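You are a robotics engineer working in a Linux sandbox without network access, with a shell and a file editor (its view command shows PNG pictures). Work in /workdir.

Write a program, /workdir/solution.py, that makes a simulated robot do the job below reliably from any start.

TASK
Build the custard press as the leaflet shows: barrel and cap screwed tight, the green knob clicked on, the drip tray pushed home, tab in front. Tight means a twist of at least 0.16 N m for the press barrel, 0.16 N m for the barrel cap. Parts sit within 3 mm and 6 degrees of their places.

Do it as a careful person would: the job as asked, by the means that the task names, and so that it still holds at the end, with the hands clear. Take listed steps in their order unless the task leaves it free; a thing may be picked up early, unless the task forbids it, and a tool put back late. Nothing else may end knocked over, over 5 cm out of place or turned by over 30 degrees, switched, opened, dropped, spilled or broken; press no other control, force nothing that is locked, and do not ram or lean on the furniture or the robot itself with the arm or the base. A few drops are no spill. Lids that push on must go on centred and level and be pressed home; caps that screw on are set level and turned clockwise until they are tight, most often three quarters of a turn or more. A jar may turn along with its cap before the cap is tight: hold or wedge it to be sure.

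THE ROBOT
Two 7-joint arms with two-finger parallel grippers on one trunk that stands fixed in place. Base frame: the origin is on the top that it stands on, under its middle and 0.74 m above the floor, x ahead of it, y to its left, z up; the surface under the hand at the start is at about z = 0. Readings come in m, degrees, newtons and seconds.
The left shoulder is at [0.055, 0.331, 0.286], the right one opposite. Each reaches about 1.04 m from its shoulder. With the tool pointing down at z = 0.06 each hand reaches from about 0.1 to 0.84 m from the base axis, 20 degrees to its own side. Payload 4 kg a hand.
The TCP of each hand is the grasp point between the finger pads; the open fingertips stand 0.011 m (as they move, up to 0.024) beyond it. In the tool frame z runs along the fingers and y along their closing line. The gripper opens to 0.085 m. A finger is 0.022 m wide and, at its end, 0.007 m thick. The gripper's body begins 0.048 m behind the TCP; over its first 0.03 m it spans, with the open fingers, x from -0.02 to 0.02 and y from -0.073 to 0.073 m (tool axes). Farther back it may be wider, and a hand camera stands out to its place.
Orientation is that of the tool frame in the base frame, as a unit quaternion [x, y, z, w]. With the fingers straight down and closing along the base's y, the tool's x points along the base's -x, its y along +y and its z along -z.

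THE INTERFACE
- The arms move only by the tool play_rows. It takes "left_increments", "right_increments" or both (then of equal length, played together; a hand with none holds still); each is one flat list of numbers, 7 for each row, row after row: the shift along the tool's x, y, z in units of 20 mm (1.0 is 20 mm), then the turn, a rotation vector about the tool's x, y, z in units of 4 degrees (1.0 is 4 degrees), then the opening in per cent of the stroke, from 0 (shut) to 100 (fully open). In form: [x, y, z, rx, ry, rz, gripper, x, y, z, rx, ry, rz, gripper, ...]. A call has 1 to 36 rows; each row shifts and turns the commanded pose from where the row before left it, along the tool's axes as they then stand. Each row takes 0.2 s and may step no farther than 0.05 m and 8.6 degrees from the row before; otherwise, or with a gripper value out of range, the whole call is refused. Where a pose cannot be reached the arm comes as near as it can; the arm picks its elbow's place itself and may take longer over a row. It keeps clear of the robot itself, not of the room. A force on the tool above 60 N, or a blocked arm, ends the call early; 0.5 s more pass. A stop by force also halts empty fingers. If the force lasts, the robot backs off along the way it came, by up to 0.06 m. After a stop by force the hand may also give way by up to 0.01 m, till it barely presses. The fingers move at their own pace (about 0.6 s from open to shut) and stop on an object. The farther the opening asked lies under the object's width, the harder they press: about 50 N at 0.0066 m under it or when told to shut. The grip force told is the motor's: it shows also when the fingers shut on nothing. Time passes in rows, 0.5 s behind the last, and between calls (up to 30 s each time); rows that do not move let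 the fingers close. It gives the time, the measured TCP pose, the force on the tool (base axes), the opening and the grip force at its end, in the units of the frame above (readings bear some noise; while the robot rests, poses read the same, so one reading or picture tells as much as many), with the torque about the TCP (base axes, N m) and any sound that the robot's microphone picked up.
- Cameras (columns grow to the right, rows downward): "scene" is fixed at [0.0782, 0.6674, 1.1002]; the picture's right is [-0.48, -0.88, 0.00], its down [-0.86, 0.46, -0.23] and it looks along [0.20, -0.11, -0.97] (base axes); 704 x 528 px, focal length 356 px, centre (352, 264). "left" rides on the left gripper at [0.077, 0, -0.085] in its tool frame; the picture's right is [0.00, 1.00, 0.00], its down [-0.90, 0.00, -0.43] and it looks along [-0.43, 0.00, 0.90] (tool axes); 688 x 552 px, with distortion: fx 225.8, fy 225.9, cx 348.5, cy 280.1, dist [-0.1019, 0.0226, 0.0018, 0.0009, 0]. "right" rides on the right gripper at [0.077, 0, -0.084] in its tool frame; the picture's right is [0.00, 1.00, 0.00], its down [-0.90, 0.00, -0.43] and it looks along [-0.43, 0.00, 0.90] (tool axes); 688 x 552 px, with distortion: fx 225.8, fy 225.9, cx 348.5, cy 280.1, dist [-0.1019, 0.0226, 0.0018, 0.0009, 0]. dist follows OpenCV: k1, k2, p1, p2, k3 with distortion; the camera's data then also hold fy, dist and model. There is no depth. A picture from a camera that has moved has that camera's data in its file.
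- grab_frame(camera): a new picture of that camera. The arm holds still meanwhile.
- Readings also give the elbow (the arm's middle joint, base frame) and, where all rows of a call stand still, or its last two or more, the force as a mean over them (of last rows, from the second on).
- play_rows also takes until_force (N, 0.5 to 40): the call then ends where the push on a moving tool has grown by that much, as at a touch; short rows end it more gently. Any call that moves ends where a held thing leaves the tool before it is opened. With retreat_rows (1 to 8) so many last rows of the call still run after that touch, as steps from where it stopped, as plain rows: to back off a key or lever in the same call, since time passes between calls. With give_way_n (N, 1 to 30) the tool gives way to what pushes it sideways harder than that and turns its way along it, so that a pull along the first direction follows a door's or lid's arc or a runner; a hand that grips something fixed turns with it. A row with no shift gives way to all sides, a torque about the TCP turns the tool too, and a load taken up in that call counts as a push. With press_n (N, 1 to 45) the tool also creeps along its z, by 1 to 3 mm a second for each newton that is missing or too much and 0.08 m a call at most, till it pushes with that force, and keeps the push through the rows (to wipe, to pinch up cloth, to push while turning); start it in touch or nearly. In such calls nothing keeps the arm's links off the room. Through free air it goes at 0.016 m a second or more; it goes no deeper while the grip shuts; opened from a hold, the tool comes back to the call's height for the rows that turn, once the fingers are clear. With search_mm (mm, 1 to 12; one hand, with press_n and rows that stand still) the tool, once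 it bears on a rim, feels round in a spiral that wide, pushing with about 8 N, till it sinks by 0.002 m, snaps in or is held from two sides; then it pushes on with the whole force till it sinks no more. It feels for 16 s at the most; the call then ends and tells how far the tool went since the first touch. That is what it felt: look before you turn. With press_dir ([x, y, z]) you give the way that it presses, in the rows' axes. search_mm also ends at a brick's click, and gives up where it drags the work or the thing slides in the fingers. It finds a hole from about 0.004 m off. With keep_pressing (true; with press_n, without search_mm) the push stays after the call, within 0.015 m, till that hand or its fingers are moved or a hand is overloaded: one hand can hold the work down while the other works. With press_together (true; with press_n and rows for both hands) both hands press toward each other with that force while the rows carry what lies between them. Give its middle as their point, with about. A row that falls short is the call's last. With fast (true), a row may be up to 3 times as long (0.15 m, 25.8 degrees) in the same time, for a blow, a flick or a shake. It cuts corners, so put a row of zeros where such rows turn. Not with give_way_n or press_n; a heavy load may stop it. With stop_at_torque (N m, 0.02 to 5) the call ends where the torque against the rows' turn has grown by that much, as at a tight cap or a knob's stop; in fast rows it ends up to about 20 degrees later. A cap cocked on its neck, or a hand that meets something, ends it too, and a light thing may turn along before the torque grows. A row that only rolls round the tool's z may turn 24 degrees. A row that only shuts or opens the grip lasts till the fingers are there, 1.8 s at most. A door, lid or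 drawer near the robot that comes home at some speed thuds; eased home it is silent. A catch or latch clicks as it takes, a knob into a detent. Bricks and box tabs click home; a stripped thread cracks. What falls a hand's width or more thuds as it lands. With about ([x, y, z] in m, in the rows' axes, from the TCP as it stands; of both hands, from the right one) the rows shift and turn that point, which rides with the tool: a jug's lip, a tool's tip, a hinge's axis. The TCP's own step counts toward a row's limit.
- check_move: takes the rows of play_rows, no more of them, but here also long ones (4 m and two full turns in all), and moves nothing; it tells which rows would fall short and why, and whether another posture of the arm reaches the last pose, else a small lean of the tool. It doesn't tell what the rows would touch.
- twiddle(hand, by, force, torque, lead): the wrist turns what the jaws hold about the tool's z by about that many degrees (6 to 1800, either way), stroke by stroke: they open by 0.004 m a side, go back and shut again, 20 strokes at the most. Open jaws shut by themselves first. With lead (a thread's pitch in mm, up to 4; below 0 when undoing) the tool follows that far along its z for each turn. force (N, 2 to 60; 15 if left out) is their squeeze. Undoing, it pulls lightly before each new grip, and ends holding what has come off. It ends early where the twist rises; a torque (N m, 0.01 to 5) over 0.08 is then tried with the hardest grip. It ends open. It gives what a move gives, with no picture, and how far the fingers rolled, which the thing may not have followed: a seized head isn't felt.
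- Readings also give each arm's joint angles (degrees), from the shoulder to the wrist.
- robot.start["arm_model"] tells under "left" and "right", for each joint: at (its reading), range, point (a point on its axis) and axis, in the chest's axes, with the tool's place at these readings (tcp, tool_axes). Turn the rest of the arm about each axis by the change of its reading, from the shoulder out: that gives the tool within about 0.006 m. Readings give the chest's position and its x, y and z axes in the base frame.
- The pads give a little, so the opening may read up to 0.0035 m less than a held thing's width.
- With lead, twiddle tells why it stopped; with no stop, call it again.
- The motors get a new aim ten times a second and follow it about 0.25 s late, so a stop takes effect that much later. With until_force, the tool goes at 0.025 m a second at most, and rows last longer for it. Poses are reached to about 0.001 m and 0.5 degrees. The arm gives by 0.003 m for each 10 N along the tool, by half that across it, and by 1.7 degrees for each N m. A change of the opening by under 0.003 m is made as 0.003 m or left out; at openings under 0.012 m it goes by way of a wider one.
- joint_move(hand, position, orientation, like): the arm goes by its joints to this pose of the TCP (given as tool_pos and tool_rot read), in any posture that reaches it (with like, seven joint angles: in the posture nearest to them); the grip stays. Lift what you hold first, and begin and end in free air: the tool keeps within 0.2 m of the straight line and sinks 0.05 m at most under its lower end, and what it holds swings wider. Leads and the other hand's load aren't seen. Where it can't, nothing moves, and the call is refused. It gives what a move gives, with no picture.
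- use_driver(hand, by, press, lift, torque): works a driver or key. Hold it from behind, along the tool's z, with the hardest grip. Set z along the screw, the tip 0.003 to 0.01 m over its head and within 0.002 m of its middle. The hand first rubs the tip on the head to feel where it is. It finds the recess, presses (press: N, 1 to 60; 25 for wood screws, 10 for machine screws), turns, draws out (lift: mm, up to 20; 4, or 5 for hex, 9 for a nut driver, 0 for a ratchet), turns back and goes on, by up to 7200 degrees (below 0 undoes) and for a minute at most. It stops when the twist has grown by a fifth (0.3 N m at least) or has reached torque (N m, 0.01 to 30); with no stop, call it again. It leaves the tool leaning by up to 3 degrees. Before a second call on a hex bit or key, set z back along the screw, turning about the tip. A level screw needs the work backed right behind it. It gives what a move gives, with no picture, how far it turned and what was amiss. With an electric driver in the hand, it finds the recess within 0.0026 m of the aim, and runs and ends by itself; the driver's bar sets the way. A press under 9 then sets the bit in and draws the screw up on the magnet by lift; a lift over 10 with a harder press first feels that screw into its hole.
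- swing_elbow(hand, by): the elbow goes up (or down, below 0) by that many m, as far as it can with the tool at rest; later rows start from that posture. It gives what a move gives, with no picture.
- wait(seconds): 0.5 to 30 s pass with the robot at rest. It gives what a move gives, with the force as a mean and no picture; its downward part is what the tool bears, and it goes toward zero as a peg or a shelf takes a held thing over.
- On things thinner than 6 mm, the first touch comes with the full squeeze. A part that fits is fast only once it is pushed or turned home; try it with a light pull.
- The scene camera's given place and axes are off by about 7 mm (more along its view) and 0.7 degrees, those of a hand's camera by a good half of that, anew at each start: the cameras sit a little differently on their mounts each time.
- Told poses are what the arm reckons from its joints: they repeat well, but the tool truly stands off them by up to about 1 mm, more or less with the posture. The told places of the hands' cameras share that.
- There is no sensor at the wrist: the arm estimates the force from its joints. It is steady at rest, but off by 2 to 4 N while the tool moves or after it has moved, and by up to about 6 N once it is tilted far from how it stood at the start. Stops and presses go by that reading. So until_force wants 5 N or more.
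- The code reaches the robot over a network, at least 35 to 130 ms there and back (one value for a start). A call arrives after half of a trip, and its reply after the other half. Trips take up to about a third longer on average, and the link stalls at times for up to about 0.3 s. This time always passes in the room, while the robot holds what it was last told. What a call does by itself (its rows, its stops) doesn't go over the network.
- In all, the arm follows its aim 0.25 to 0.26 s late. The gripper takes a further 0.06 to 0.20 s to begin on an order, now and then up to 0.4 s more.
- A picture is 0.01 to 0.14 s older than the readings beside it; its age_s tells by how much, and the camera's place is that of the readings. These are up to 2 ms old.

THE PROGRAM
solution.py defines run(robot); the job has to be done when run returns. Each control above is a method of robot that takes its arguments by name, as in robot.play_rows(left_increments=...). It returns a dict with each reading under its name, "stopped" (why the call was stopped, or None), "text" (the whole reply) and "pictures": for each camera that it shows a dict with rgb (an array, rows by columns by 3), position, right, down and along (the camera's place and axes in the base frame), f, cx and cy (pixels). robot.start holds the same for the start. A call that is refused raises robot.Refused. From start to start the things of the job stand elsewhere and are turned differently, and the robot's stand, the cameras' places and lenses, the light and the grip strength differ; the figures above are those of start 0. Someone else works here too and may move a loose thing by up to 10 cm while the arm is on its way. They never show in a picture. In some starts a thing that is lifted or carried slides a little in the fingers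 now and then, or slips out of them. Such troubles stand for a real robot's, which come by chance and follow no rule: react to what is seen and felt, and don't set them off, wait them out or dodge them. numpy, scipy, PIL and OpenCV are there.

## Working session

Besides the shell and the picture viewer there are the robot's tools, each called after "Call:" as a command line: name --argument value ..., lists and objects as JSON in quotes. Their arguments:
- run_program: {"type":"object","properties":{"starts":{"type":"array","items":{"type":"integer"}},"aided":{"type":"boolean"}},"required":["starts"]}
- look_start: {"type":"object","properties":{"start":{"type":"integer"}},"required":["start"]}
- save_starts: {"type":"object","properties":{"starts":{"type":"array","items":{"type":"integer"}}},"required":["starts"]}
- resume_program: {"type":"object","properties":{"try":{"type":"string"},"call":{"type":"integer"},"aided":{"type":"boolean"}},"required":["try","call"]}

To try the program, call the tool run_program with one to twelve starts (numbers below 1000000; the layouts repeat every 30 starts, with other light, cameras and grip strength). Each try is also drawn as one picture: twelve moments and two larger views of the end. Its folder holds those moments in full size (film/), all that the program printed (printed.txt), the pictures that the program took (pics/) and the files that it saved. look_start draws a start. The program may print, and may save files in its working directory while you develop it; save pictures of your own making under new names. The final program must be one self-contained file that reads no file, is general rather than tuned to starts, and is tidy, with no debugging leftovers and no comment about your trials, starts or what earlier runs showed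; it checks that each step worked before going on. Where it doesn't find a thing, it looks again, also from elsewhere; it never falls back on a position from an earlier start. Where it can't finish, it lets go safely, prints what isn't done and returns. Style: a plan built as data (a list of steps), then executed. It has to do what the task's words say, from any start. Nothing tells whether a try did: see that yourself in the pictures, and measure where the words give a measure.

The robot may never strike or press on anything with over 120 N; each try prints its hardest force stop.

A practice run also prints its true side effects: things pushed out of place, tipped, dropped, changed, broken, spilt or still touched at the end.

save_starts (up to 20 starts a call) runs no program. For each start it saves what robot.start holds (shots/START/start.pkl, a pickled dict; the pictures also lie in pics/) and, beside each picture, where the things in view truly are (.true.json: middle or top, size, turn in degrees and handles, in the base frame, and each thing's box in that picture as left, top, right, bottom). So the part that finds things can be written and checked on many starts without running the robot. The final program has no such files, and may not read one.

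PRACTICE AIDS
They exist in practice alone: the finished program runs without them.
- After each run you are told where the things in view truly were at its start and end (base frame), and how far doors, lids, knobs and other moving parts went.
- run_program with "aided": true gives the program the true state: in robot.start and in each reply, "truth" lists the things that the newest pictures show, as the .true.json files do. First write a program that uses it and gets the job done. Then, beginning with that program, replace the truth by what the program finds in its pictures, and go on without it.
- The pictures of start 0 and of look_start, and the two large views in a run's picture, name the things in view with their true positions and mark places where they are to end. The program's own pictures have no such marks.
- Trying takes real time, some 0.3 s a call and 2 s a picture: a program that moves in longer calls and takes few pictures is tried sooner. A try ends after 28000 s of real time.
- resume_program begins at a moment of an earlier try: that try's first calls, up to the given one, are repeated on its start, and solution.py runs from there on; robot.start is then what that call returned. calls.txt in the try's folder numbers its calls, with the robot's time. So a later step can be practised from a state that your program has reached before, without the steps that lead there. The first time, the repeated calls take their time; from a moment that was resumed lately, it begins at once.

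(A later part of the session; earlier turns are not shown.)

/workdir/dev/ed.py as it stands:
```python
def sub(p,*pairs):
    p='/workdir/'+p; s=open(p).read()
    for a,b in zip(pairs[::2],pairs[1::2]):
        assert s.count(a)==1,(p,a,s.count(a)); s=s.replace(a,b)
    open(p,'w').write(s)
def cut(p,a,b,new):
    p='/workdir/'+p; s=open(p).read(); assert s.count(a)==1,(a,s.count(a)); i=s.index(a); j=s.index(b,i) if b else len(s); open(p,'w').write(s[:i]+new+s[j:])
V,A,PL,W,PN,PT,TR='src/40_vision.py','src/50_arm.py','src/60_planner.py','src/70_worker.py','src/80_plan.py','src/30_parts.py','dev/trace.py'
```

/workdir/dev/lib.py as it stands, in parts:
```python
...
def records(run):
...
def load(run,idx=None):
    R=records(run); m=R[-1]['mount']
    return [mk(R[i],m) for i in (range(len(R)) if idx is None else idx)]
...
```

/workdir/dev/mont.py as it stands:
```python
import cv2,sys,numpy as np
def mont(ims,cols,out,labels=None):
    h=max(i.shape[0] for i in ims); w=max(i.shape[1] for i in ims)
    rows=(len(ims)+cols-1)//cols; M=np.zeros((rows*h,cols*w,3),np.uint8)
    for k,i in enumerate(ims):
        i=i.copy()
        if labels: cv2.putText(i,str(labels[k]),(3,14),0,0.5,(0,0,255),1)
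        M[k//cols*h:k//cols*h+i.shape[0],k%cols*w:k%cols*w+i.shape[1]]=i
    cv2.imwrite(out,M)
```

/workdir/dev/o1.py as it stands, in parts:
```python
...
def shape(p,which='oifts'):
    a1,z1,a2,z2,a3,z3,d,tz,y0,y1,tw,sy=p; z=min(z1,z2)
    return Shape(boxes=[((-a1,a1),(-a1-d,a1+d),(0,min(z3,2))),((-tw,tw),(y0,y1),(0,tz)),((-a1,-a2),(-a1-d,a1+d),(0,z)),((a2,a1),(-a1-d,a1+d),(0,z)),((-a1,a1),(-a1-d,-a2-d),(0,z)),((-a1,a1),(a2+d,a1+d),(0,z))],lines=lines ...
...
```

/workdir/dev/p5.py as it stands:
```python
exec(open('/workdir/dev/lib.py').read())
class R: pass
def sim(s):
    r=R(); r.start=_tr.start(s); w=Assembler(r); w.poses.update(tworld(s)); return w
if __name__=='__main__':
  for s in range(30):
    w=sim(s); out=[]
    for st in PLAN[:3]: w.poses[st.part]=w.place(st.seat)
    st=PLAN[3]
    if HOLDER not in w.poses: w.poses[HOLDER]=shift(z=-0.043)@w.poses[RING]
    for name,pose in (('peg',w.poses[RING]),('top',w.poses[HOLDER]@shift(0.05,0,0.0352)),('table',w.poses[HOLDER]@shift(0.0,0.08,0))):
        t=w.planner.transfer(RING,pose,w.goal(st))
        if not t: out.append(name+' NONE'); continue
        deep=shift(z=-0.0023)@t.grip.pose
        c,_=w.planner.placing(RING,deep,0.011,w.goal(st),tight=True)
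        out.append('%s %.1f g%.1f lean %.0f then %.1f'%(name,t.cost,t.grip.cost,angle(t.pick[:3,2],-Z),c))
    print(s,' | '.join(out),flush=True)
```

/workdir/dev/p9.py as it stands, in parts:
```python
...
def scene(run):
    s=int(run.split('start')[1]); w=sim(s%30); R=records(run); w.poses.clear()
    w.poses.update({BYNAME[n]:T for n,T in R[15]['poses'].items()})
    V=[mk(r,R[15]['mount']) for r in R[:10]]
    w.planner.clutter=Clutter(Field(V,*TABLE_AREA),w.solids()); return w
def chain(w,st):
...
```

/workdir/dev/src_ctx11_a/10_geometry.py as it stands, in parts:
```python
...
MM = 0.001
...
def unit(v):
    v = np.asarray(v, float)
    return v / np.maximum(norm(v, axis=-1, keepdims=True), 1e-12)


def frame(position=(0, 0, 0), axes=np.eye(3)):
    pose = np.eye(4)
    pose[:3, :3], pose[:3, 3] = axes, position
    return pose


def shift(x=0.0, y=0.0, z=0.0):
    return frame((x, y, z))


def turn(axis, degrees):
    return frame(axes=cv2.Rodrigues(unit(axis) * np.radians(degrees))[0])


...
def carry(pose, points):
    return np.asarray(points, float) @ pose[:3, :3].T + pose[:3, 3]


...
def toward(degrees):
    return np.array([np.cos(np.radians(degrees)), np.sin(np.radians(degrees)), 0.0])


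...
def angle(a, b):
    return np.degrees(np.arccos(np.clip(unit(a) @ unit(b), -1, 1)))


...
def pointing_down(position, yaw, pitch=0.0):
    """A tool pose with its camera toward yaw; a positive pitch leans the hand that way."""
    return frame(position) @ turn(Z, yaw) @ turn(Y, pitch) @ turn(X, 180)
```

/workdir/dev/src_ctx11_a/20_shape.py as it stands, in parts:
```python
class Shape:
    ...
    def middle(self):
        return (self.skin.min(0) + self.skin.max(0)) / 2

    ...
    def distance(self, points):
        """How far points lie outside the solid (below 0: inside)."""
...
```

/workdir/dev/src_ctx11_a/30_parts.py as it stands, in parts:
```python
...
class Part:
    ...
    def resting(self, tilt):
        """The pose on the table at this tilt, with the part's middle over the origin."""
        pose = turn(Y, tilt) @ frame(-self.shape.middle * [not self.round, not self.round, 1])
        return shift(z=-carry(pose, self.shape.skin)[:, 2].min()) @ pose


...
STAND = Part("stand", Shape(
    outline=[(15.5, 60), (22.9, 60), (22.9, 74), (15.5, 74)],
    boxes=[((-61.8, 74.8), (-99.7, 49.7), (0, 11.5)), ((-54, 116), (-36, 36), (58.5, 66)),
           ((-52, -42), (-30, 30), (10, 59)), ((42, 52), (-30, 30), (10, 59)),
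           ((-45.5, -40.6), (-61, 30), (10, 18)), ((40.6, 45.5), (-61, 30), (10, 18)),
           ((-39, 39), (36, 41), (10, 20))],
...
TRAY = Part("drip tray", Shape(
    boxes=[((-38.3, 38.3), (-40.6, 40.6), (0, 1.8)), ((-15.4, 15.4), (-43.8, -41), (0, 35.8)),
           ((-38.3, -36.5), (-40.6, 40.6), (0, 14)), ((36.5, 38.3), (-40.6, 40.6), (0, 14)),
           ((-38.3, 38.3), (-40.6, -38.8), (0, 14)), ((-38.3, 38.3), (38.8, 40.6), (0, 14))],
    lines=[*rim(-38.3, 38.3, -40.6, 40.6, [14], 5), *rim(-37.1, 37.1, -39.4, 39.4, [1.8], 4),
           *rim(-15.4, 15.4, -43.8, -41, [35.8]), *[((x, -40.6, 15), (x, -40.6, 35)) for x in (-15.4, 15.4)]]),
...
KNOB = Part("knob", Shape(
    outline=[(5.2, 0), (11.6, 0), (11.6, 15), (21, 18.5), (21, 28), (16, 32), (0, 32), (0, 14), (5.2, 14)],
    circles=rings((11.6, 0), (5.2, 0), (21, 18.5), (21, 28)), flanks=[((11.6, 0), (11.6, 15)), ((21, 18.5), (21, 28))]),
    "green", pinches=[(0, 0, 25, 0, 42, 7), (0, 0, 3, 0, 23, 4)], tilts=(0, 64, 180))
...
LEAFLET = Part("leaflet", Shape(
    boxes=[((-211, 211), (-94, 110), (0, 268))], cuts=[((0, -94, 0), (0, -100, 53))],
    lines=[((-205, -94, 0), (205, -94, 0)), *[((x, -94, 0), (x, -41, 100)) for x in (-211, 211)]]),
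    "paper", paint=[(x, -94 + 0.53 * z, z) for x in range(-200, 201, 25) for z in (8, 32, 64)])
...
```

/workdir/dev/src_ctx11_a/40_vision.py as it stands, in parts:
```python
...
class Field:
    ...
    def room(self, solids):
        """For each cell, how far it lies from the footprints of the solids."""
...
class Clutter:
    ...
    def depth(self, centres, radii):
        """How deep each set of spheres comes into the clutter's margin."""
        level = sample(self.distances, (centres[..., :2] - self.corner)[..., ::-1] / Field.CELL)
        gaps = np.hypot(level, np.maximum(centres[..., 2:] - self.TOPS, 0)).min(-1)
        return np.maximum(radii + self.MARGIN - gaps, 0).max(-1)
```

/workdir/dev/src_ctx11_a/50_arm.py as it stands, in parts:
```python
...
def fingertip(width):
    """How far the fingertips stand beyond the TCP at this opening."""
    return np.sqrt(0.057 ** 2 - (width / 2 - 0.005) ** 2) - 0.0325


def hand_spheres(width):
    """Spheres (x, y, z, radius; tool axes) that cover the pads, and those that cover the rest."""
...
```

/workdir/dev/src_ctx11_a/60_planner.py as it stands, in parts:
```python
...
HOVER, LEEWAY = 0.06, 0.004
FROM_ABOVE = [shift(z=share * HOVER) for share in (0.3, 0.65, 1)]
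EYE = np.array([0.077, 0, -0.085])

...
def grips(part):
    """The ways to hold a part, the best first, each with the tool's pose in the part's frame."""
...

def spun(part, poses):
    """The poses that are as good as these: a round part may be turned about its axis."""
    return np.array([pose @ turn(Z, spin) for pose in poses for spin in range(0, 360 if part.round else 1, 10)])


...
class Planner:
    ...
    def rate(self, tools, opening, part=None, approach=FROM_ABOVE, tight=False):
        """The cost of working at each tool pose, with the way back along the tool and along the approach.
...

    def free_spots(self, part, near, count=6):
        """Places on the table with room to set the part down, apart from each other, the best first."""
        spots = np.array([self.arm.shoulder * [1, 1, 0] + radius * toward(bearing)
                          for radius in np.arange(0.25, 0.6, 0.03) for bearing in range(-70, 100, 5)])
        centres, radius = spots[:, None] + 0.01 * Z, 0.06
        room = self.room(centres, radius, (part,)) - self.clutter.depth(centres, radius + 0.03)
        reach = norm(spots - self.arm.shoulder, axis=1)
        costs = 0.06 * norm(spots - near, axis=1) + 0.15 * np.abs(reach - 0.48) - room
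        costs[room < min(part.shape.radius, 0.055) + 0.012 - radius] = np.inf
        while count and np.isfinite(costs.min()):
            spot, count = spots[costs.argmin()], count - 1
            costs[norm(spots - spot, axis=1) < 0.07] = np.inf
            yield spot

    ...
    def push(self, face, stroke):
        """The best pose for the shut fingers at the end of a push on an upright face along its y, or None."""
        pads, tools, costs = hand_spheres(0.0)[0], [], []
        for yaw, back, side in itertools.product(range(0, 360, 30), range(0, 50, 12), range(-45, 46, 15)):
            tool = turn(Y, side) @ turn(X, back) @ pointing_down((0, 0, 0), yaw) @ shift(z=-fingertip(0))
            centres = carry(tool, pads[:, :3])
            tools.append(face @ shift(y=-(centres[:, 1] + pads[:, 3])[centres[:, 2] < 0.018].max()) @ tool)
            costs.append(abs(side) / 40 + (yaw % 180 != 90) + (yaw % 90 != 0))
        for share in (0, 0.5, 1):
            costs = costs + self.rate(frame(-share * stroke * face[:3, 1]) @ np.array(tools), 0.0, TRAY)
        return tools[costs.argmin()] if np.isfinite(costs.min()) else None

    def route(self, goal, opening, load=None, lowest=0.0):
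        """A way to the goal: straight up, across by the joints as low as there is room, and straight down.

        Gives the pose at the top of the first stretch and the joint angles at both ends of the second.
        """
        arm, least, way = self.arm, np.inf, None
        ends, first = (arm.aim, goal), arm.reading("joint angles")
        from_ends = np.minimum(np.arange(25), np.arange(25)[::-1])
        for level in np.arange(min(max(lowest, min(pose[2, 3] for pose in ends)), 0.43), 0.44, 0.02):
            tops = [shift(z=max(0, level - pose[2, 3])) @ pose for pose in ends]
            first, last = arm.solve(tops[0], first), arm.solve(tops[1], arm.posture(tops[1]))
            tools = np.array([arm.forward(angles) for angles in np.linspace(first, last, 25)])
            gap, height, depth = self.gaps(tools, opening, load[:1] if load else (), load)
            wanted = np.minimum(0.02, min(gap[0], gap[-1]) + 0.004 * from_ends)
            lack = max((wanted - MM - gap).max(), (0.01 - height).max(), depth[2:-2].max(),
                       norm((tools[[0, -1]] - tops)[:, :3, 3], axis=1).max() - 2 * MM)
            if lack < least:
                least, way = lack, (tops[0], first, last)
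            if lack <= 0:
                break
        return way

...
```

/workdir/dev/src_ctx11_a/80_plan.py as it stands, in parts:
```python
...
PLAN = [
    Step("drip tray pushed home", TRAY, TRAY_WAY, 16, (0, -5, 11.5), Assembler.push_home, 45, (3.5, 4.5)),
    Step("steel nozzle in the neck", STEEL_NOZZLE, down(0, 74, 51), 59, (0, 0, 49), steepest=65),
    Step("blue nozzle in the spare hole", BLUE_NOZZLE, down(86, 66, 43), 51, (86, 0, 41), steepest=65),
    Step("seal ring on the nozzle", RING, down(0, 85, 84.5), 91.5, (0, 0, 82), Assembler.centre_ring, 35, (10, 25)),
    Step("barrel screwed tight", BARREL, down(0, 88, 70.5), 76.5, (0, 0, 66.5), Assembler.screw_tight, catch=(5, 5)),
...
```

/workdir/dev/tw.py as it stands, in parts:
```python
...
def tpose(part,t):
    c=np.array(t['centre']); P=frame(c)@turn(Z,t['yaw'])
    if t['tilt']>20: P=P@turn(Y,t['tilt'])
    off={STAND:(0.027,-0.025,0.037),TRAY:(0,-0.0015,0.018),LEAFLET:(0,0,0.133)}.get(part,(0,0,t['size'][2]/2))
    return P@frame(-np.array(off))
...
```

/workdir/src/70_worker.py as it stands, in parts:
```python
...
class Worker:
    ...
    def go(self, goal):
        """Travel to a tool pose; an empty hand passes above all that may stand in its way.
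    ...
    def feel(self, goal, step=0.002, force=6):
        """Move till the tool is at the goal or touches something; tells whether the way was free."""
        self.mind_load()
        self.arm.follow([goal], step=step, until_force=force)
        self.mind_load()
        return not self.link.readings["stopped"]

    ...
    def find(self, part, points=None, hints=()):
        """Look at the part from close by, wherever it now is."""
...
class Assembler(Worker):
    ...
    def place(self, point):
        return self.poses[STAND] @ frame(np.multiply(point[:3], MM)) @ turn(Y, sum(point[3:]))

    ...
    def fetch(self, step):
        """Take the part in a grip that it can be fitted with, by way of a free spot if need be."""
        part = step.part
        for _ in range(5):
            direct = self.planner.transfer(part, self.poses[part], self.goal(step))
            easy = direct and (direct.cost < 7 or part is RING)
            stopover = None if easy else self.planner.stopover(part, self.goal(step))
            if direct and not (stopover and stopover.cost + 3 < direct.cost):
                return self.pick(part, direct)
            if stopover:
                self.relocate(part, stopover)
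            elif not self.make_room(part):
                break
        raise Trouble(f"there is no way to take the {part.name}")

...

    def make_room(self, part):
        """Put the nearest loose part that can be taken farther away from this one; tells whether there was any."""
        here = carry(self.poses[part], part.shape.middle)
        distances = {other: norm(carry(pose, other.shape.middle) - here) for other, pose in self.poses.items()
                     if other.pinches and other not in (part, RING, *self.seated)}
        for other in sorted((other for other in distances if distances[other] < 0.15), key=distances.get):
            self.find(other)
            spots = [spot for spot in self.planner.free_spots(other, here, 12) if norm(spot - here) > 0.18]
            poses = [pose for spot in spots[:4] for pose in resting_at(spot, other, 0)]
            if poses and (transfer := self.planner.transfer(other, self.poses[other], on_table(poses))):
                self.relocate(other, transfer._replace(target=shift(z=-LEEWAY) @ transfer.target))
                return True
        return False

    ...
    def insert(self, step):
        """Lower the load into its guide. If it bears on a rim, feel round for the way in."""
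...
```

```bash
cd /workdir && ls runs/*/views.pkl | sed 's/runs.//;s/.views.pkl//' | tr '\n' ' '; df -h . | tail -1; cat > dev/p10.py <<'E'
exec(open('/workdir/dev/p9.py').read().split("if __name__")[0])
KINDS=((8,0),(8,180),(8,64),(6,0),(6,180),(7,0),(7,90),(1,58),(2,58),(4,95),(5,98),(0,0))
def drop(w,base,k,tilt,rng):
    st=PLAN[k]; w.poses.clear(); w.poses.update(base)
    for s2 in PLAN[:k]: w.poses[s2.part]=w.place(s2.seat)
    def free(T):
        pts=carry(T,st.part.shape.skin)[None]
        return w.planner.room(pts,0.0,(st.part,))[0]>0.0007 and w.planner.clutter.depth(pts,np.zeros(pts.shape[1]))[0]<0.006
    while True:
        a=rng.uniform(0.3,1)**.5; p=(a*base[STAND]+(1-a)*base[st.part])[:3,3]*[1,1,0]+np.r_[rng.normal(0,0.05,2),0]
        T=frame(p)@turn(Z,rng.uniform(0,360))@st.part.resting(tilt)
        if free(T): break
    d=toward(rng.uniform(0,360))*0.001
    for _ in range(int(rng.exponential(60 if k else 10))):
        if not free(frame(d)@T): break
        T=frame(d)@T
    w.poses[st.part]=T; return st
def nearest(w,part):
    pts=carry(w.poses[part],part.shape.skin)
    g=sorted((p.shape.distance(carry(inv(T),pts)).min(),p.name) for p,T in w.poses.items() if p is not part)
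    return ' '.join('%s %.0f'%(n,d*1000) for d,n in g[:2])
if __name__=='__main__':
  for run in sys.argv[1:]:
    s=int(run.split('start')[1]); rng=np.random.default_rng(s); w=scene(run); base=dict(w.poses)
    for k,tilt in KINDS:
        st=drop(w,base,k,tilt,rng); T=w.poses[st.part]; nr=nearest(w,st.part); P={p.name:U for p,U in w.poses.items()}
        ok,out=chain(w,st)
        if not ok: pickle.dump((run,k,P),open(f'/workdir/dev/stuck/{run}_{k}_{tilt}.pkl','wb'))
        print(run,st.part.name,tilt,(T[:2,3]*1000).round(),nr,'OK' if ok else 'FAIL',' | '.join(out),flush=True)
E
mkdir -p dev/stuck; time (ls -d runs/038* | sed 's/runs.//' | timeout 560 xargs -n 6 -P 2 python dev/p10.py > /tmp/p10a.txt 2>&1); grep -c OK /tmp/p10a.txt; grep -v " OK " /tmp/p10a.txt
```

```text
019_start0 019_start3 020_start0 020_start3 021_start0 021_start3 022_start14 022_start18 022_start21 022_start26 022_start7 022_start9 023_start14 023_start16 023_start18 023_start21 023_start27 023_start7 025_start1 025_start14 025_start16 025_start21 025_start5 025_start7 028_start1 028_start10 028_start11 028_start15 028_start17 028_start20 028_start22 028_start6 028_start7 028_start8 029_start11 029_start6 030_start11 030_start6 030_start8 031_start11 031_start19 031_start6 032_start62 032_start64 032_start66 032_start71 032_start72 032_start73 032_start79 032_start83 032_start84 032_start85 032_start88 032_start89 033_start25 034_start66 034_start79 034_start83 034_start85 035_start30 035_start32 035_start33 035_start34 035_start36 035_start37 035_start38 035_start39 035_start40 035_start42 035_start43 035_start45 036_start46 036_start47 036_start49 036_start50 036_start52 036_start53 036_start54 036_start55 036_start56 036_start58 037_start101 037_start104 037_start108 037_start111 037_start119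 037_start91 037_start93 037_start94 037_start95 037_start97 037_start98 037_start99 038_start100 038_start101 038_start102 038_start103 038_start105 038_start107 038_start113 038_start114 038_start117 038_start90 038_start95 038_start96 /dev/vda        252G   16G   66G  20% /
0
Traceback (most recent call last):
Traceback (most recent call last):
  File "/workdir/dev/p10.py", line 1, in <module>
    exec(open('/workdir/dev/p9.py').read().split("if __name__")[0])
    ~~~~^^^^^^^^^^^^^^^^^^^^^^^^^^^^^^^^^^^^^^^^^^^^^^^^^^^^^^^^^^^
  File "<string>", line 1
    exec(open('/workdir/dev/p5.py').read().split("
                                                 ^
SyntaxError: unterminated string literal (detected at line 1)
  File "/workdir/dev/p10.py", line 1, in <module>
    exec(open('/workdir/dev/p9.py').read().split("if __name__")[0])
    ~~~~^^^^^^^^^^^^^^^^^^^^^^^^^^^^^^^^^^^^^^^^^^^^^^^^^^^^^^^^^^^
  File "<string>", line 1
    exec(open('/workdir/dev/p5.py').read().split("
                                                 ^
SyntaxError: unterminated string literal (detected at line 1)
real	0m0.044s
user	0m0.075s
sys	0m0.007s
```

```bash
cd /workdir && sed -i '1s/.*/exec(open("\/workdir\/dev\/p9.py").read().split("\\nif __name__")[0])/' dev/p10.py; time (ls -d runs/038* | sed 's/runs.//' | timeout 560 xargs -n 6 -P 2 python dev/p10.py > /tmp/p10a.txt 2>&1); grep -c OK /tmp/p10a.txt; grep -v " OK " /tmp/p10a.txt
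```

```text
81
038_start100 piston 98 [324. 299.] stand 33 blue nozzle 55 FAIL NONE 63s
038_start113 steel nozzle 58 [534. 174.] stand 1 drip tray 19 FAIL NONE 62s
038_start114 collar 90 [353.  97.] stand 1 drip tray 39 FAIL NONE 69s
038_start102 knob 64 [170. 742.] ring holder 1 stand 45 FAIL NONE 75s
038_start117 collar 0 [278. 191.] stand 1 blue nozzle 36 FAIL NONE 39s
038_start102 steel nozzle 58 [148. 569.] stand 1 drip tray 35 FAIL NONE 63s
038_start117 collar 90 [268. 157.] blue nozzle 27 stand 30 FAIL NONE 40s
real	9m20.006s
user	0m0.007s
sys	0m0.002s
```

```bash
cd /workdir && cat > dev/p11.py <<'E'
exec(open("/workdir/dev/p10.py").read().split("\nif __name__")[0])
def stuck(f):
    run,k,P=pickle.load(open(f,'rb')); w=scene(run); w.poses.clear(); w.poses.update({BYNAME[n]:T for n,T in P.items()}); return w,PLAN[k]
def plot(w,part,extra=()):
    c=carry(w.poses[part],part.shape.middle); im=np.full((400,400,3),255,np.uint8)
    px=lambda p: np.round(200+(np.c_[-(p[:,1]-c[1]),-(p[:,0]-c[0])])*1000).astype(int)
    for p,T in w.poses.items():
        pts=carry(T,p.shape.skin)
        for z0,col in ((0,(200,200,200)),(0.03,(140,140,140)),(0.1,(60,60,60))):
            for u in px(pts[pts[:,2]>=z0-0.001]): cv2.circle(im,tuple(u),2,(0,0,255) if p is part else col,-1)
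    for pts,col in extra:
        for u in px(pts): cv2.circle(im,tuple(u),1,col,-1)
    d=unit(w.arm.shoulder*[1,1,0]-c*[1,1,0]); u=px(np.array([c+d*0.17,c+d*0.2])); cv2.line(im,tuple(u[0]),tuple(u[1]),(255,0,0),3)
    return im
if __name__=='__main__':
    fs=sorted(glob.glob('/workdir/dev/stuck/*.pkl')); ims=[]
    for f in fs: w,st=stuck(f); ims.append(plot(w,st.part))
    mont(ims,4,'/workdir/v/a.png',[os.path.basename(f)[4:-4] for f in fs])
E
python - <<'E'
exec(open("/workdir/dev/p10.py").read().split("\nif __name__")[0])
w=scene('038_start90'); w.poses[STAND]=tpose(STAND,dict(centre=[0.395,0.535,0.037],yaw=-105,tilt=0)); 
print(ab(w.poses[LEAFLET]),ab(w.poses[STAND]))
for s2 in PLAN[:8]: w.poses[s2.part]=w.place(s2.seat)
w.poses[KNOB]=shift(0.503,0.566,0)
pickle.dump(('038_start90',8,{p.name:U for p,U in w.poses.items()}),open('/workdir/dev/stuck/039_start120_8_0.pkl','wb'))
r=records('032_start66')[-1]; print({n:ab(T) for n,T in r['poses'].items()})
pickle.dump(('032_start66',8,r['poses']),open('/workdir/dev/stuck/032_start66_8_180.pkl','wb'))
r=records('035_start36')[-1]; print({n:ab(T) for n,T in r['poses'].items()})
pickle.dump(('035_start36',0,r['poses']),open('/workdir/dev/stuck/035_start36_0_0.pkl','wb'))
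E
python dev/p11.py
```

```text
Traceback (most recent call last):
  File "<stdin>", line 2, in <module>
  File "<string>", line 7, in tpose
KeyError: 'size'
```

View /workdir/v/a.png

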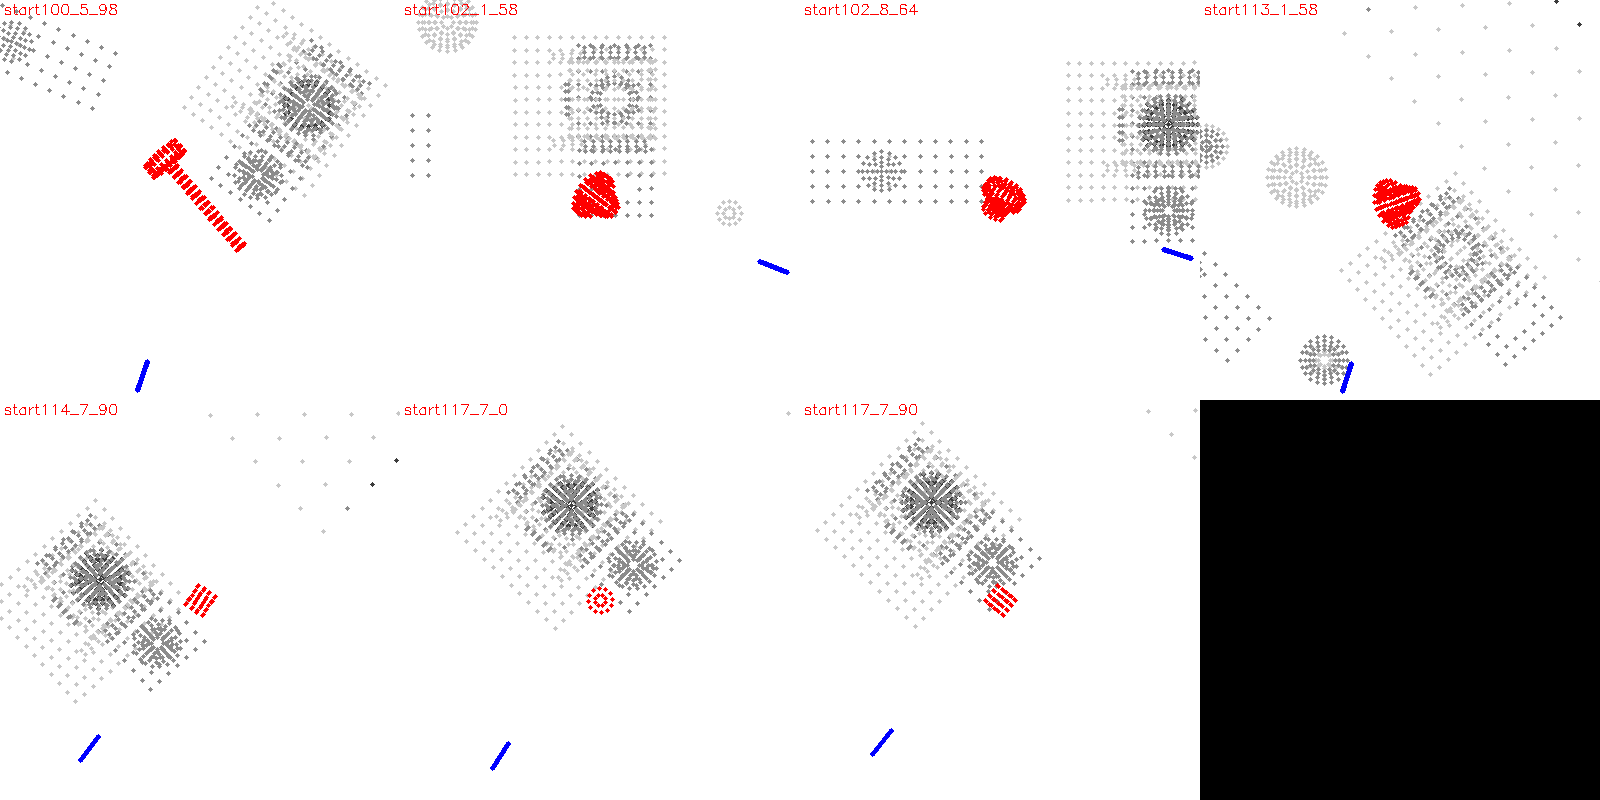

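```bash
cd /workdir && python - <<'E'
exec(open('/workdir/dev/ed.py').read())
sub(PL,
'''def spun(part, poses):''','''def pushers(steepest):
    """Poses of the shut fingers against an upright face, for a push along its y, and how awkward each is."""
    pads, tools, costs = hand_spheres(0.0)[0], [], []
    for yaw, back, side in itertools.product(range(0, 360, 30), range(0, 50, 12), range(-steepest, steepest + 1, 15)):
        tool = turn(Y, side) @ turn(X, back) @ pointing_down((0, 0, 0), yaw) @ shift(z=-fingertip(0))
        centres = carry(tool, pads[:, :3])
        tools.append(shift(y=-(centres[:, 1] + pads[:, 3])[centres[:, 2] < 0.018].max()) @ tool)
        costs.append(abs(side) / 40 + (yaw % 180 != 90) + (yaw % 90 != 0))
    return np.array(tools), np.array(costs)


def spun(part, poses):''',
'''    def free_spots(self, part, near, count=6):
        """Places on the table with room to set the part down, apart from each other, the best first."""
        spots = np.array([self.arm.shoulder * [1, 1, 0] + radius * toward(bearing)
                          for radius in np.arange(0.25, 0.6, 0.03) for bearing in range(-70, 100, 5)])
        centres, radius = spots[:, None] + 0.01 * Z, 0.06
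        room = self.room(centres, radius, (part,)) - self.clutter.depth(centres, radius + 0.03)
        reach = norm(spots - self.arm.shoulder, axis=1)
        costs = 0.06 * norm(spots - near, axis=1) + 0.15 * np.abs(reach - 0.48) - room
        costs[room < min(part.shape.radius, 0.055) + 0.012 - radius] = np.inf
''','''    def judge_spots(self, part, spots, near):
        """For places of the part on the table: the room round each, and its cost by room, reach and distance."""
        centres, radius = spots[:, None] + 0.01 * Z, 0.06
        room = radius + self.room(centres, radius, (part,)) - self.clutter.depth(centres, radius + 0.03)
        reach = norm(spots - self.arm.shoulder, axis=1)
        return room, 0.06 * norm(spots - near, axis=1) + 0.15 * np.abs(reach - 0.48) - room

    def free_spots(self, part, near, count=6):
        """Places on the table with room to set the part down, apart from each other, the best first."""
        spots = np.array([self.arm.shoulder * [1, 1, 0] + radius * toward(bearing)
                          for radius in np.arange(0.25, 0.6, 0.03) for bearing in range(-70, 100, 5)])
        room, costs = self.judge_spots(part, spots, near)
        costs[room < min(part.shape.radius, 0.055) + 0.012] = np.inf
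''',
'''        pads, tools, costs = hand_spheres(0.0)[0], [], []
        for yaw, back, side in itertools.product(range(0, 360, 30), range(0, 50, 12), range(-45, 46, 15)):
            tool = turn(Y, side) @ turn(X, back) @ pointing_down((0, 0, 0), yaw) @ shift(z=-fingertip(0))
            centres = carry(tool, pads[:, :3])
            tools.append(face @ shift(y=-(centres[:, 1] + pads[:, 3])[centres[:, 2] < 0.018].max()) @ tool)
            costs.append(abs(side) / 40 + (yaw % 180 != 90) + (yaw % 90 != 0))
        for share in (0, 0.5, 1):
            costs = costs + self.rate(frame(-share * stroke * face[:3, 1]) @ np.array(tools), 0.0, TRAY)
        return tools[costs.argmin()] if np.isfinite(costs.min()) else None
''','''        tools, costs = pushers(45)
        for share in (0, 0.5, 1):
            costs += self.rate(face @ shift(y=-share * stroke) @ tools, 0.0, TRAY)
        return face @ tools[costs.argmin()] if np.isfinite(costs.min()) else None

    def shoves(self, part):
        """Strokes of the shut fingers that slide a hemmed-in part toward the open: their costs and both ends."""
        skin, lengths = carry(self.poses[part], part.shape.skin), np.arange(0, 0.13, 0.02)
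        middle, (fingers, awkward) = skin.mean(0) * [1, 1, 0], pushers(75)
        for way in range(0, 360, 15):
            moves = np.outer(lengths, toward(way))
            gaps = self.room(skin + moves[:, None], 0.0, (part,)) - self.clutter.depth(skin + moves[:, None], 0.0)
            free = np.logical_and.accumulate(gaps > min(gaps[0], 0) - 1.5 * MM)
            spots = self.judge_spots(part, middle + moves, middle)[1]
            if spots[free].min() > spots[0] - 0.01:
                continue
            rear = ((skin - middle) @ toward(way)).min() - LEEWAY
            tools = frame(middle) @ turn(Z, way - 90) @ shift(0, rear, skin[:, 2].min() + 0.007) @ fingers
            costs = awkward + self.rate(tools, 0.0, approach=[])
            tools, costs = tools[np.isfinite(costs)], costs[np.isfinite(costs)]
            costs += self.rate(tools @ shift(z=-HOVER), 0.0)
            for move, spot in list(zip(moves, spots))[1:free.sum()] if len(tools) else ():
                ends = frame(move + LEEWAY * toward(way)) @ tools
                costs += 0.2 * self.rate(ends, 0.0, part, [])
                total = costs + self.rate(ends @ shift(z=-HOVER), 0.0, part) + 150 * spot
                if spot < spots[0] - 0.01 and np.isfinite(total.min()):
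                    yield total.min(), tools[total.argmin()], ends[total.argmin()]
''')
sub(W,
'''            elif not self.make_room(part):
''','''            elif not (self.dislodge(part) or self.make_room(part)):
''',
'''    def make_room(self, part):''','''    def dislodge(self, part):
        """Push the part toward the open with the shut fingers; tells whether there was a way to."""
        _, start, end = min(self.planner.shoves(part), key=lambda shove: shove[0], default=(None, None, None))
        if start is None:
            return False
        self.planner.failed.append(start)
        self.arm.opening = 0.0
        self.go(start @ shift(z=-HOVER))
        if self.feel(start, step=0.005, force=9):
            self.feel(end, step=0.004, force=8)
            self.poses[part] = self.arm.pose @ inv(start) @ self.poses[part]
        self.move([self.arm.aim @ shift(z=-HOVER)], step=0.012)
        self.find(part)
        return True

    def make_room(self, part):''')
E
python - <<'E'
exec(open("/workdir/dev/p10.py").read().split("\nif __name__")[0])
w=scene('038_start90'); w.poses[STAND]=tpose(STAND,dict(centre=[0.395,0.535,0.037],yaw=-105,tilt=0,size=[0,0,0])); 
print(ab(w.poses[LEAFLET]),ab(w.poses[STAND]))
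for s2 in PLAN[:8]: w.poses[s2.part]=w.place(s2.seat)
w.poses[KNOB]=shift(0.503,0.566,0)
pickle.dump(('038_start90',8,{p.name:U for p,U in w.poses.items()}),open('/workdir/dev/stuck/039_start120_8_0.pkl','wb'))
r=records('032_start66')[-1]; print({n:ab(T) for n,T in r['poses'].items()})
pickle.dump(('032_start66',8,r['poses']),open('/workdir/dev/stuck/032_start66_8_180.pkl','wb'))
r=records('035_start36')[-1]; print({n:ab(T) for n,T in r['poses'].items()})
pickle.dump(('035_start36',0,r['poses']),open('/workdir/dev/stuck/035_start36_0_0.pkl','wb'))
E
cat > dev/p12.py <<'E'
exec(open("/workdir/dev/p11.py").read().split("\nif __name__")[0])
def takeable(w,part):
    return min(g.cost+w.planner.rate(spun(part,[w.poses[part]])@g.pose,g.opening,part).min() for g in grips(part))
if __name__=='__main__':
  for f in sys.argv[1:]:
    w,st=stuck(f); part=st.part; T0=w.poses[part]; out=['take %.1f'%takeable(w,part)]; ex=[]; ok=False
    for i in range(3):
        t=time.time(); S=sorted(w.planner.shoves(part),key=lambda s:s[0])
        if not S: out.append('NO SHOVE %.0fs'%(time.time()-t)); break
        c,a,b=S[0]; sp=np.vstack(hand_spheres(0.0))[:,:3]; ex+=[(carry(a,sp),(0,160,0)),(carry(b,sp),(255,100,0))]
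        w.poses[part]=b@inv(a)@w.poses[part]; ex.append((carry(w.poses[part],part.shape.skin),(255,0,255))); tk=takeable(w,part)
        out.append('n%d c%.1f L%.0f lean %.0f %.0fs take %.1f'%(len(S),c,norm((b-a)[:3,3])*1000,angle(a[:3,2],-Z),time.time()-t,tk))
        if np.isfinite(tk):
            T=w.poses[part]; ok,o=chain(w,st); out+=o; w.poses[part]=T
            if ok: break
    w.poses[part]=T0; cv2.imwrite(f[:-4]+'.png',plot(w,part,ex))
    print(os.path.basename(f),'OK' if ok else 'FAIL',' | '.join(out),flush=True)
E
cat > dev/p13.py <<'E'
import sys,glob,cv2,os; sys.path.insert(0,'/workdir/dev')
from mont import mont
fs=sys.argv[1:]; mont([cv2.imread(f) for f in fs],4,'/workdir/v/a.png',[os.path.basename(f)[4:-4] for f in fs])
E
time (ls dev/stuck/*.pkl | timeout 500 xargs -n 5 -P 2 python dev/p12.py); python dev/p13.py dev/stuck/*.png
```

```text
[613.4 549.    0. ] tilt 0.0 yaw -90 [426.1 554.6   0. ] tilt 0.0 yaw -105
{'stand': '[283.  269.7   0. ] tilt 0.0 yaw 137', 'leaflet': '[596.    8.6   0. ] tilt 0.0 yaw -131', 'ring holder': '[459.1 410.    0. ] tilt 0.0 yaw 45', 'drip tray': '[286.4 273.3  11.5] tilt 0.0 yaw 137', 'steel nozzle': '[283.  269.7  49. ] tilt 0.0 yaw 137', 'blue nozzle': '[219.7 327.9  41. ] tilt 0.0 yaw 137', 'seal ring': '[283.  269.7  82. ] tilt 0.0 yaw 137', 'barrel': '[283.  269.7  66.5] tilt 0.0 yaw 137', 'piston': '[283.  269.7  88. ] tilt 0.0 yaw 137', 'barrel cap': '[283.  269.7 152. ] tilt 0.0 yaw 137', 'collar': '[283.  269.7 170. ] tilt 0.0 yaw 137', 'knob': '[562. 147.  32.] tilt 180.0 yaw -180'}
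{'stand': '[283.5 269.    0. ] tilt 0.0 yaw 140', 'leaflet': '[595.    7.9   0. ] tilt 0.0 yaw -131', 'ring holder': '[458.8 410.3   0. ] tilt 0.0 yaw -135', 'seal ring': '[458.8 409.9  43. ] tilt 0.0 yaw -0', 'blue nozzle': '[364.1 452.4   0. ] tilt 0.0 yaw 0', 'knob': '[551.2 214.1   0. ] tilt 0.0 yaw 0', 'barrel cap': '[486.5 301.9   0. ] tilt 0.0 yaw -0', 'collar': '[412.5 196.4   0. ] tilt 0.0 yaw 0', 'drip tray': '[172.1 179.6   0. ] tilt 0.0 yaw -102', 'barrel': '[172.1 108.2   0. ] tilt 0.0 yaw -0', 'steel nozzle': '[621.9 339.8   0. ] tilt 0.0 yaw 0', 'piston': '[343.3  92.3   0. ] tilt 0.0 yaw 170'}
038_start113_1_58.pkl OK take inf | n4 c1.9 L124 lean 30 3s take 1.0 | direct 3.8 l24/35
032_start66_8_180.pkl OK take 1.6 | n10 c-3.4 L124 lean 15 3s take 1.1 | to t82 c9.4 l55 w23 23s | direct 2.7 l49/15
038_start114_7_90.pkl OK take inf | n40 c-8.6 L124 lean 15 6s take 1.1 | to t90 c6.7 l5 w24 15s | to t0 c6.6 l35 w24 3s | direct 1.5 l0/0
038_start117_7_0.pkl FAIL take inf | NO SHOVE 2s
035_start36_0_0.pkl OK take inf | n12 c-5.7 L64 lean 12 3s take 2.3 | to t0 c9.9 l45 w31 3s | direct 6.3 l0/0
038_start117_7_90.pkl OK take inf | n4 c-1.6 L124 lean 30 2s take 1.1 | to t0 c7.9 l25 w24 3s | direct 1.5 l0/0
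039_start120_8_0.pkl FAIL take inf | NO SHOVE 0s
038_start100_5_98.pkl OK take inf | n25 c-5.5 L104 lean 12 4s take 4.5 | to t0 c10.4 l38 w10 4s | direct 0.0 l0/0
038_start102_1_58.pkl FAIL take inf | NO SHOVE 1s
038_start102_8_64.pkl OK take inf | n21 c-11.6 L104 lean 0 6s take 1.0 | direct 3.3 l41/25
real	0m53.999s
user	1m34.450s
sys	0m0.595s
```

View /workdir/v/a.png

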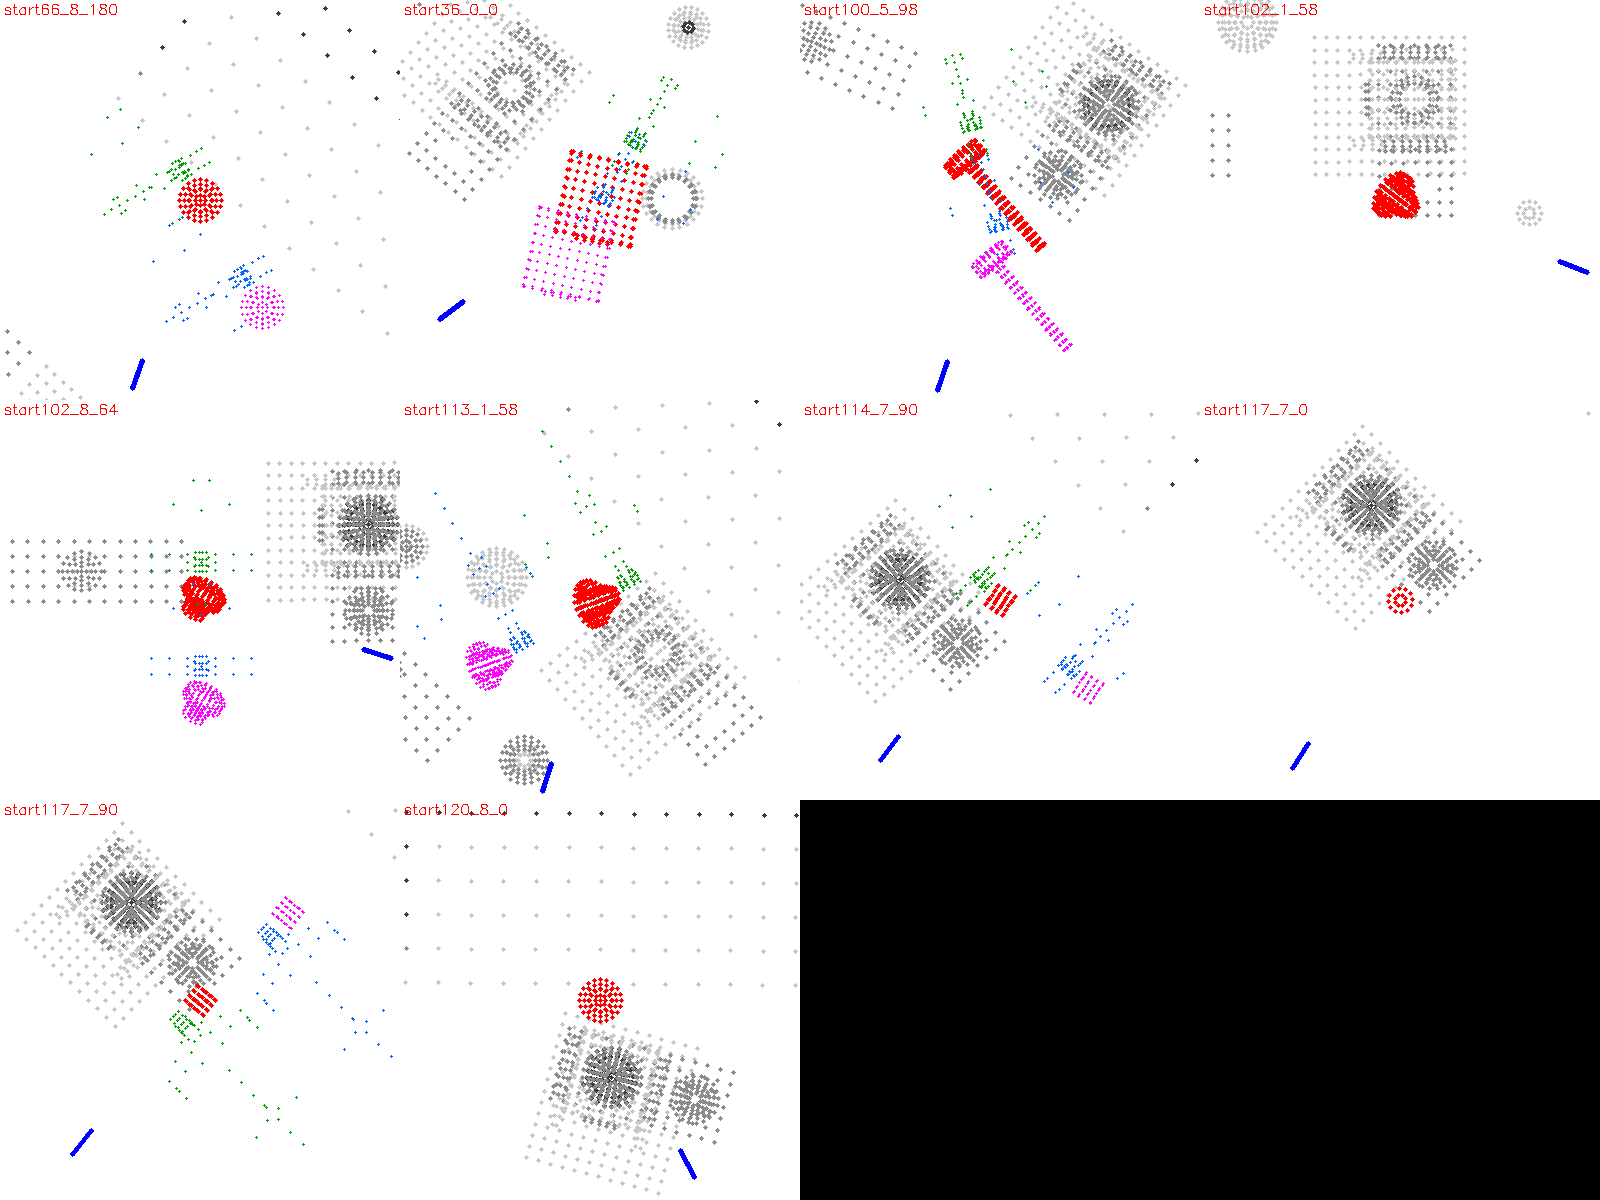

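```bash
cd /workdir && python - <<'E'
exec(open('/workdir/dev/ed.py').read())
sub(PL,
'''    def judge_spots(self, part, spots, near):
        """For places of the part on the table: the room round each, and its cost by room, reach and distance."""
        centres, radius = spots[:, None] + 0.01 * Z, 0.06
        room = radius + self.room(centres, radius, (part,)) - self.clutter.depth(centres, radius + 0.03)
        reach = norm(spots - self.arm.shoulder, axis=1)
        return room, 0.06 * norm(spots - near, axis=1) + 0.15 * np.abs(reach - 0.48) - room

''','',
'''        room, costs = self.judge_spots(part, spots, near)
        costs[room < min(part.shape.radius, 0.055) + 0.012] = np.inf
''','''        centres, radius = spots[:, None] + 0.01 * Z, 0.06
        room = self.room(centres, radius, (part,)) - self.clutter.depth(centres, radius + 0.03)
        reach = norm(spots - self.arm.shoulder, axis=1)
        costs = 0.06 * norm(spots - near, axis=1) + 0.15 * np.abs(reach - 0.48) - room
        costs[room < min(part.shape.radius, 0.055) + 0.012 - radius] = np.inf
''',
'''EYE = np.array''','''HALO = np.array([radius * toward(way) + z * Z for radius, z in ((0.035, 0.02), (0.06, 0.1)) for way in range(0, 360, 30)])
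EYE = np.array''')
cut(PL,'    def shoves(self, part):','    def route(','''    def openness(self, part, spots):
        """For places of the part on the table: how much room there is all round, and how handy they are."""
        halos = spots[:, None] + HALO
        room = self.room(halos[..., None, :], 0.0, (part,)).mean(1) - self.clutter.depth(halos, 0.02)
        return 400 * room - 15 * np.abs(norm(spots - self.arm.shoulder, axis=1) - 0.48)

    def shoves(self, part):
        """Strokes of the shut fingers that slide a hemmed-in part toward the open: their costs and both ends.

        A side that the part grazes is taken to guide it.
        """
        skin, lengths = carry(self.poses[part], part.shape.skin), np.arange(0, 0.13, 0.02)
        middle, (fingers, awkward) = skin.mean(0) * [1, 1, 0], pushers(75)
        for way in range(0, 360, 10):
            moves = np.outer(lengths, toward(way))
            gaps = self.room(skin + moves[:, None], 0.0, (part,)) - self.clutter.depth(skin + moves[:, None], 0.0)
            moves = moves[np.logical_and.accumulate(gaps > min(gaps[0], 0) - MM - 0.08 * lengths)]
            gains = self.openness(part, middle + moves) - self.openness(part, middle[None]) - 20 * norm(moves, axis=1)
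            rear = ((skin - middle) @ toward(way)).min() - LEEWAY
            tools = frame(middle) @ turn(Z, way - 90) @ shift(0, rear, skin[:, 2].min() + 0.007) @ fingers
            costs = awkward + self.rate(tools, 0.0, approach=[]) + self.rate(tools @ shift(z=-HOVER), 0.0)
            for move, gain in zip(moves[1:], gains[1:]):
                tools, costs = tools[np.isfinite(costs)], costs[np.isfinite(costs)]
                ends = frame(move + LEEWAY * toward(way)) @ tools
                costs += 0.2 * self.rate(ends, 0.0, part, [])
                totals = costs + self.rate(ends @ shift(z=-HOVER), 0.0, part) - gain
                if gain > 0 and np.isfinite(totals).any():
                    yield totals.min(), tools[totals.argmin()], ends[totals.argmin()]

''')
E
time (ls dev/stuck/*.pkl | timeout 500 xargs -n 5 -P 2 python dev/p12.py); python dev/p13.py dev/stuck/*.png
```

```text
038_start113_1_58.pkl OK take inf | n6 c3.1 L104 lean 0 14s take 1.1 | direct 3.6 l35/25
032_start66_8_180.pkl OK take 1.6 | n30 c0.6 L104 lean 15 14s take 1.1 | to t82 c9.4 l55 w23 22s | direct 2.7 l49/15
038_start114_7_90.pkl OK take inf | n42 c2.6 L64 lean 15 14s take 1.1 | to t90 c6.6 l5 w24 16s | to t0 c6.4 l35 w24 3s | direct 1.5 l0/0
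035_start36_0_0.pkl OK take inf | n28 c1.0 L44 lean 12 12s take 2.9 | to t0 c10.1 l35 w31 5s | direct 6.3 l0/0
038_start117_7_0.pkl FAIL take inf | NO SHOVE 13s
038_start117_7_90.pkl OK take inf | n6 c5.8 L24 lean 30 14s take inf | n16 c5.1 L84 lean 30 17s take 1.1 | to t0 c6.7 l25 w24 4s | direct 1.5 l0/0
038_start100_5_98.pkl OK take inf | n5 c4.5 L24 lean 15 18s take 5.7 | to t98 c13.4 l27 w10 23s | to t0 c6.3 l33 w10 2s | direct 0.0 l0/0
038_start102_1_58.pkl FAIL take inf | NO SHOVE 12s
039_start120_8_0.pkl FAIL take inf | n5 c8.0 L44 lean 24 12s take inf | NO SHOVE 12s
038_start102_8_64.pkl OK take inf | n24 c0.1 L84 lean 0 14s take 1.0 | direct 3.8 l39/25
real	2m10.252s
user	4m13.205s
sys	0m0.810s
```

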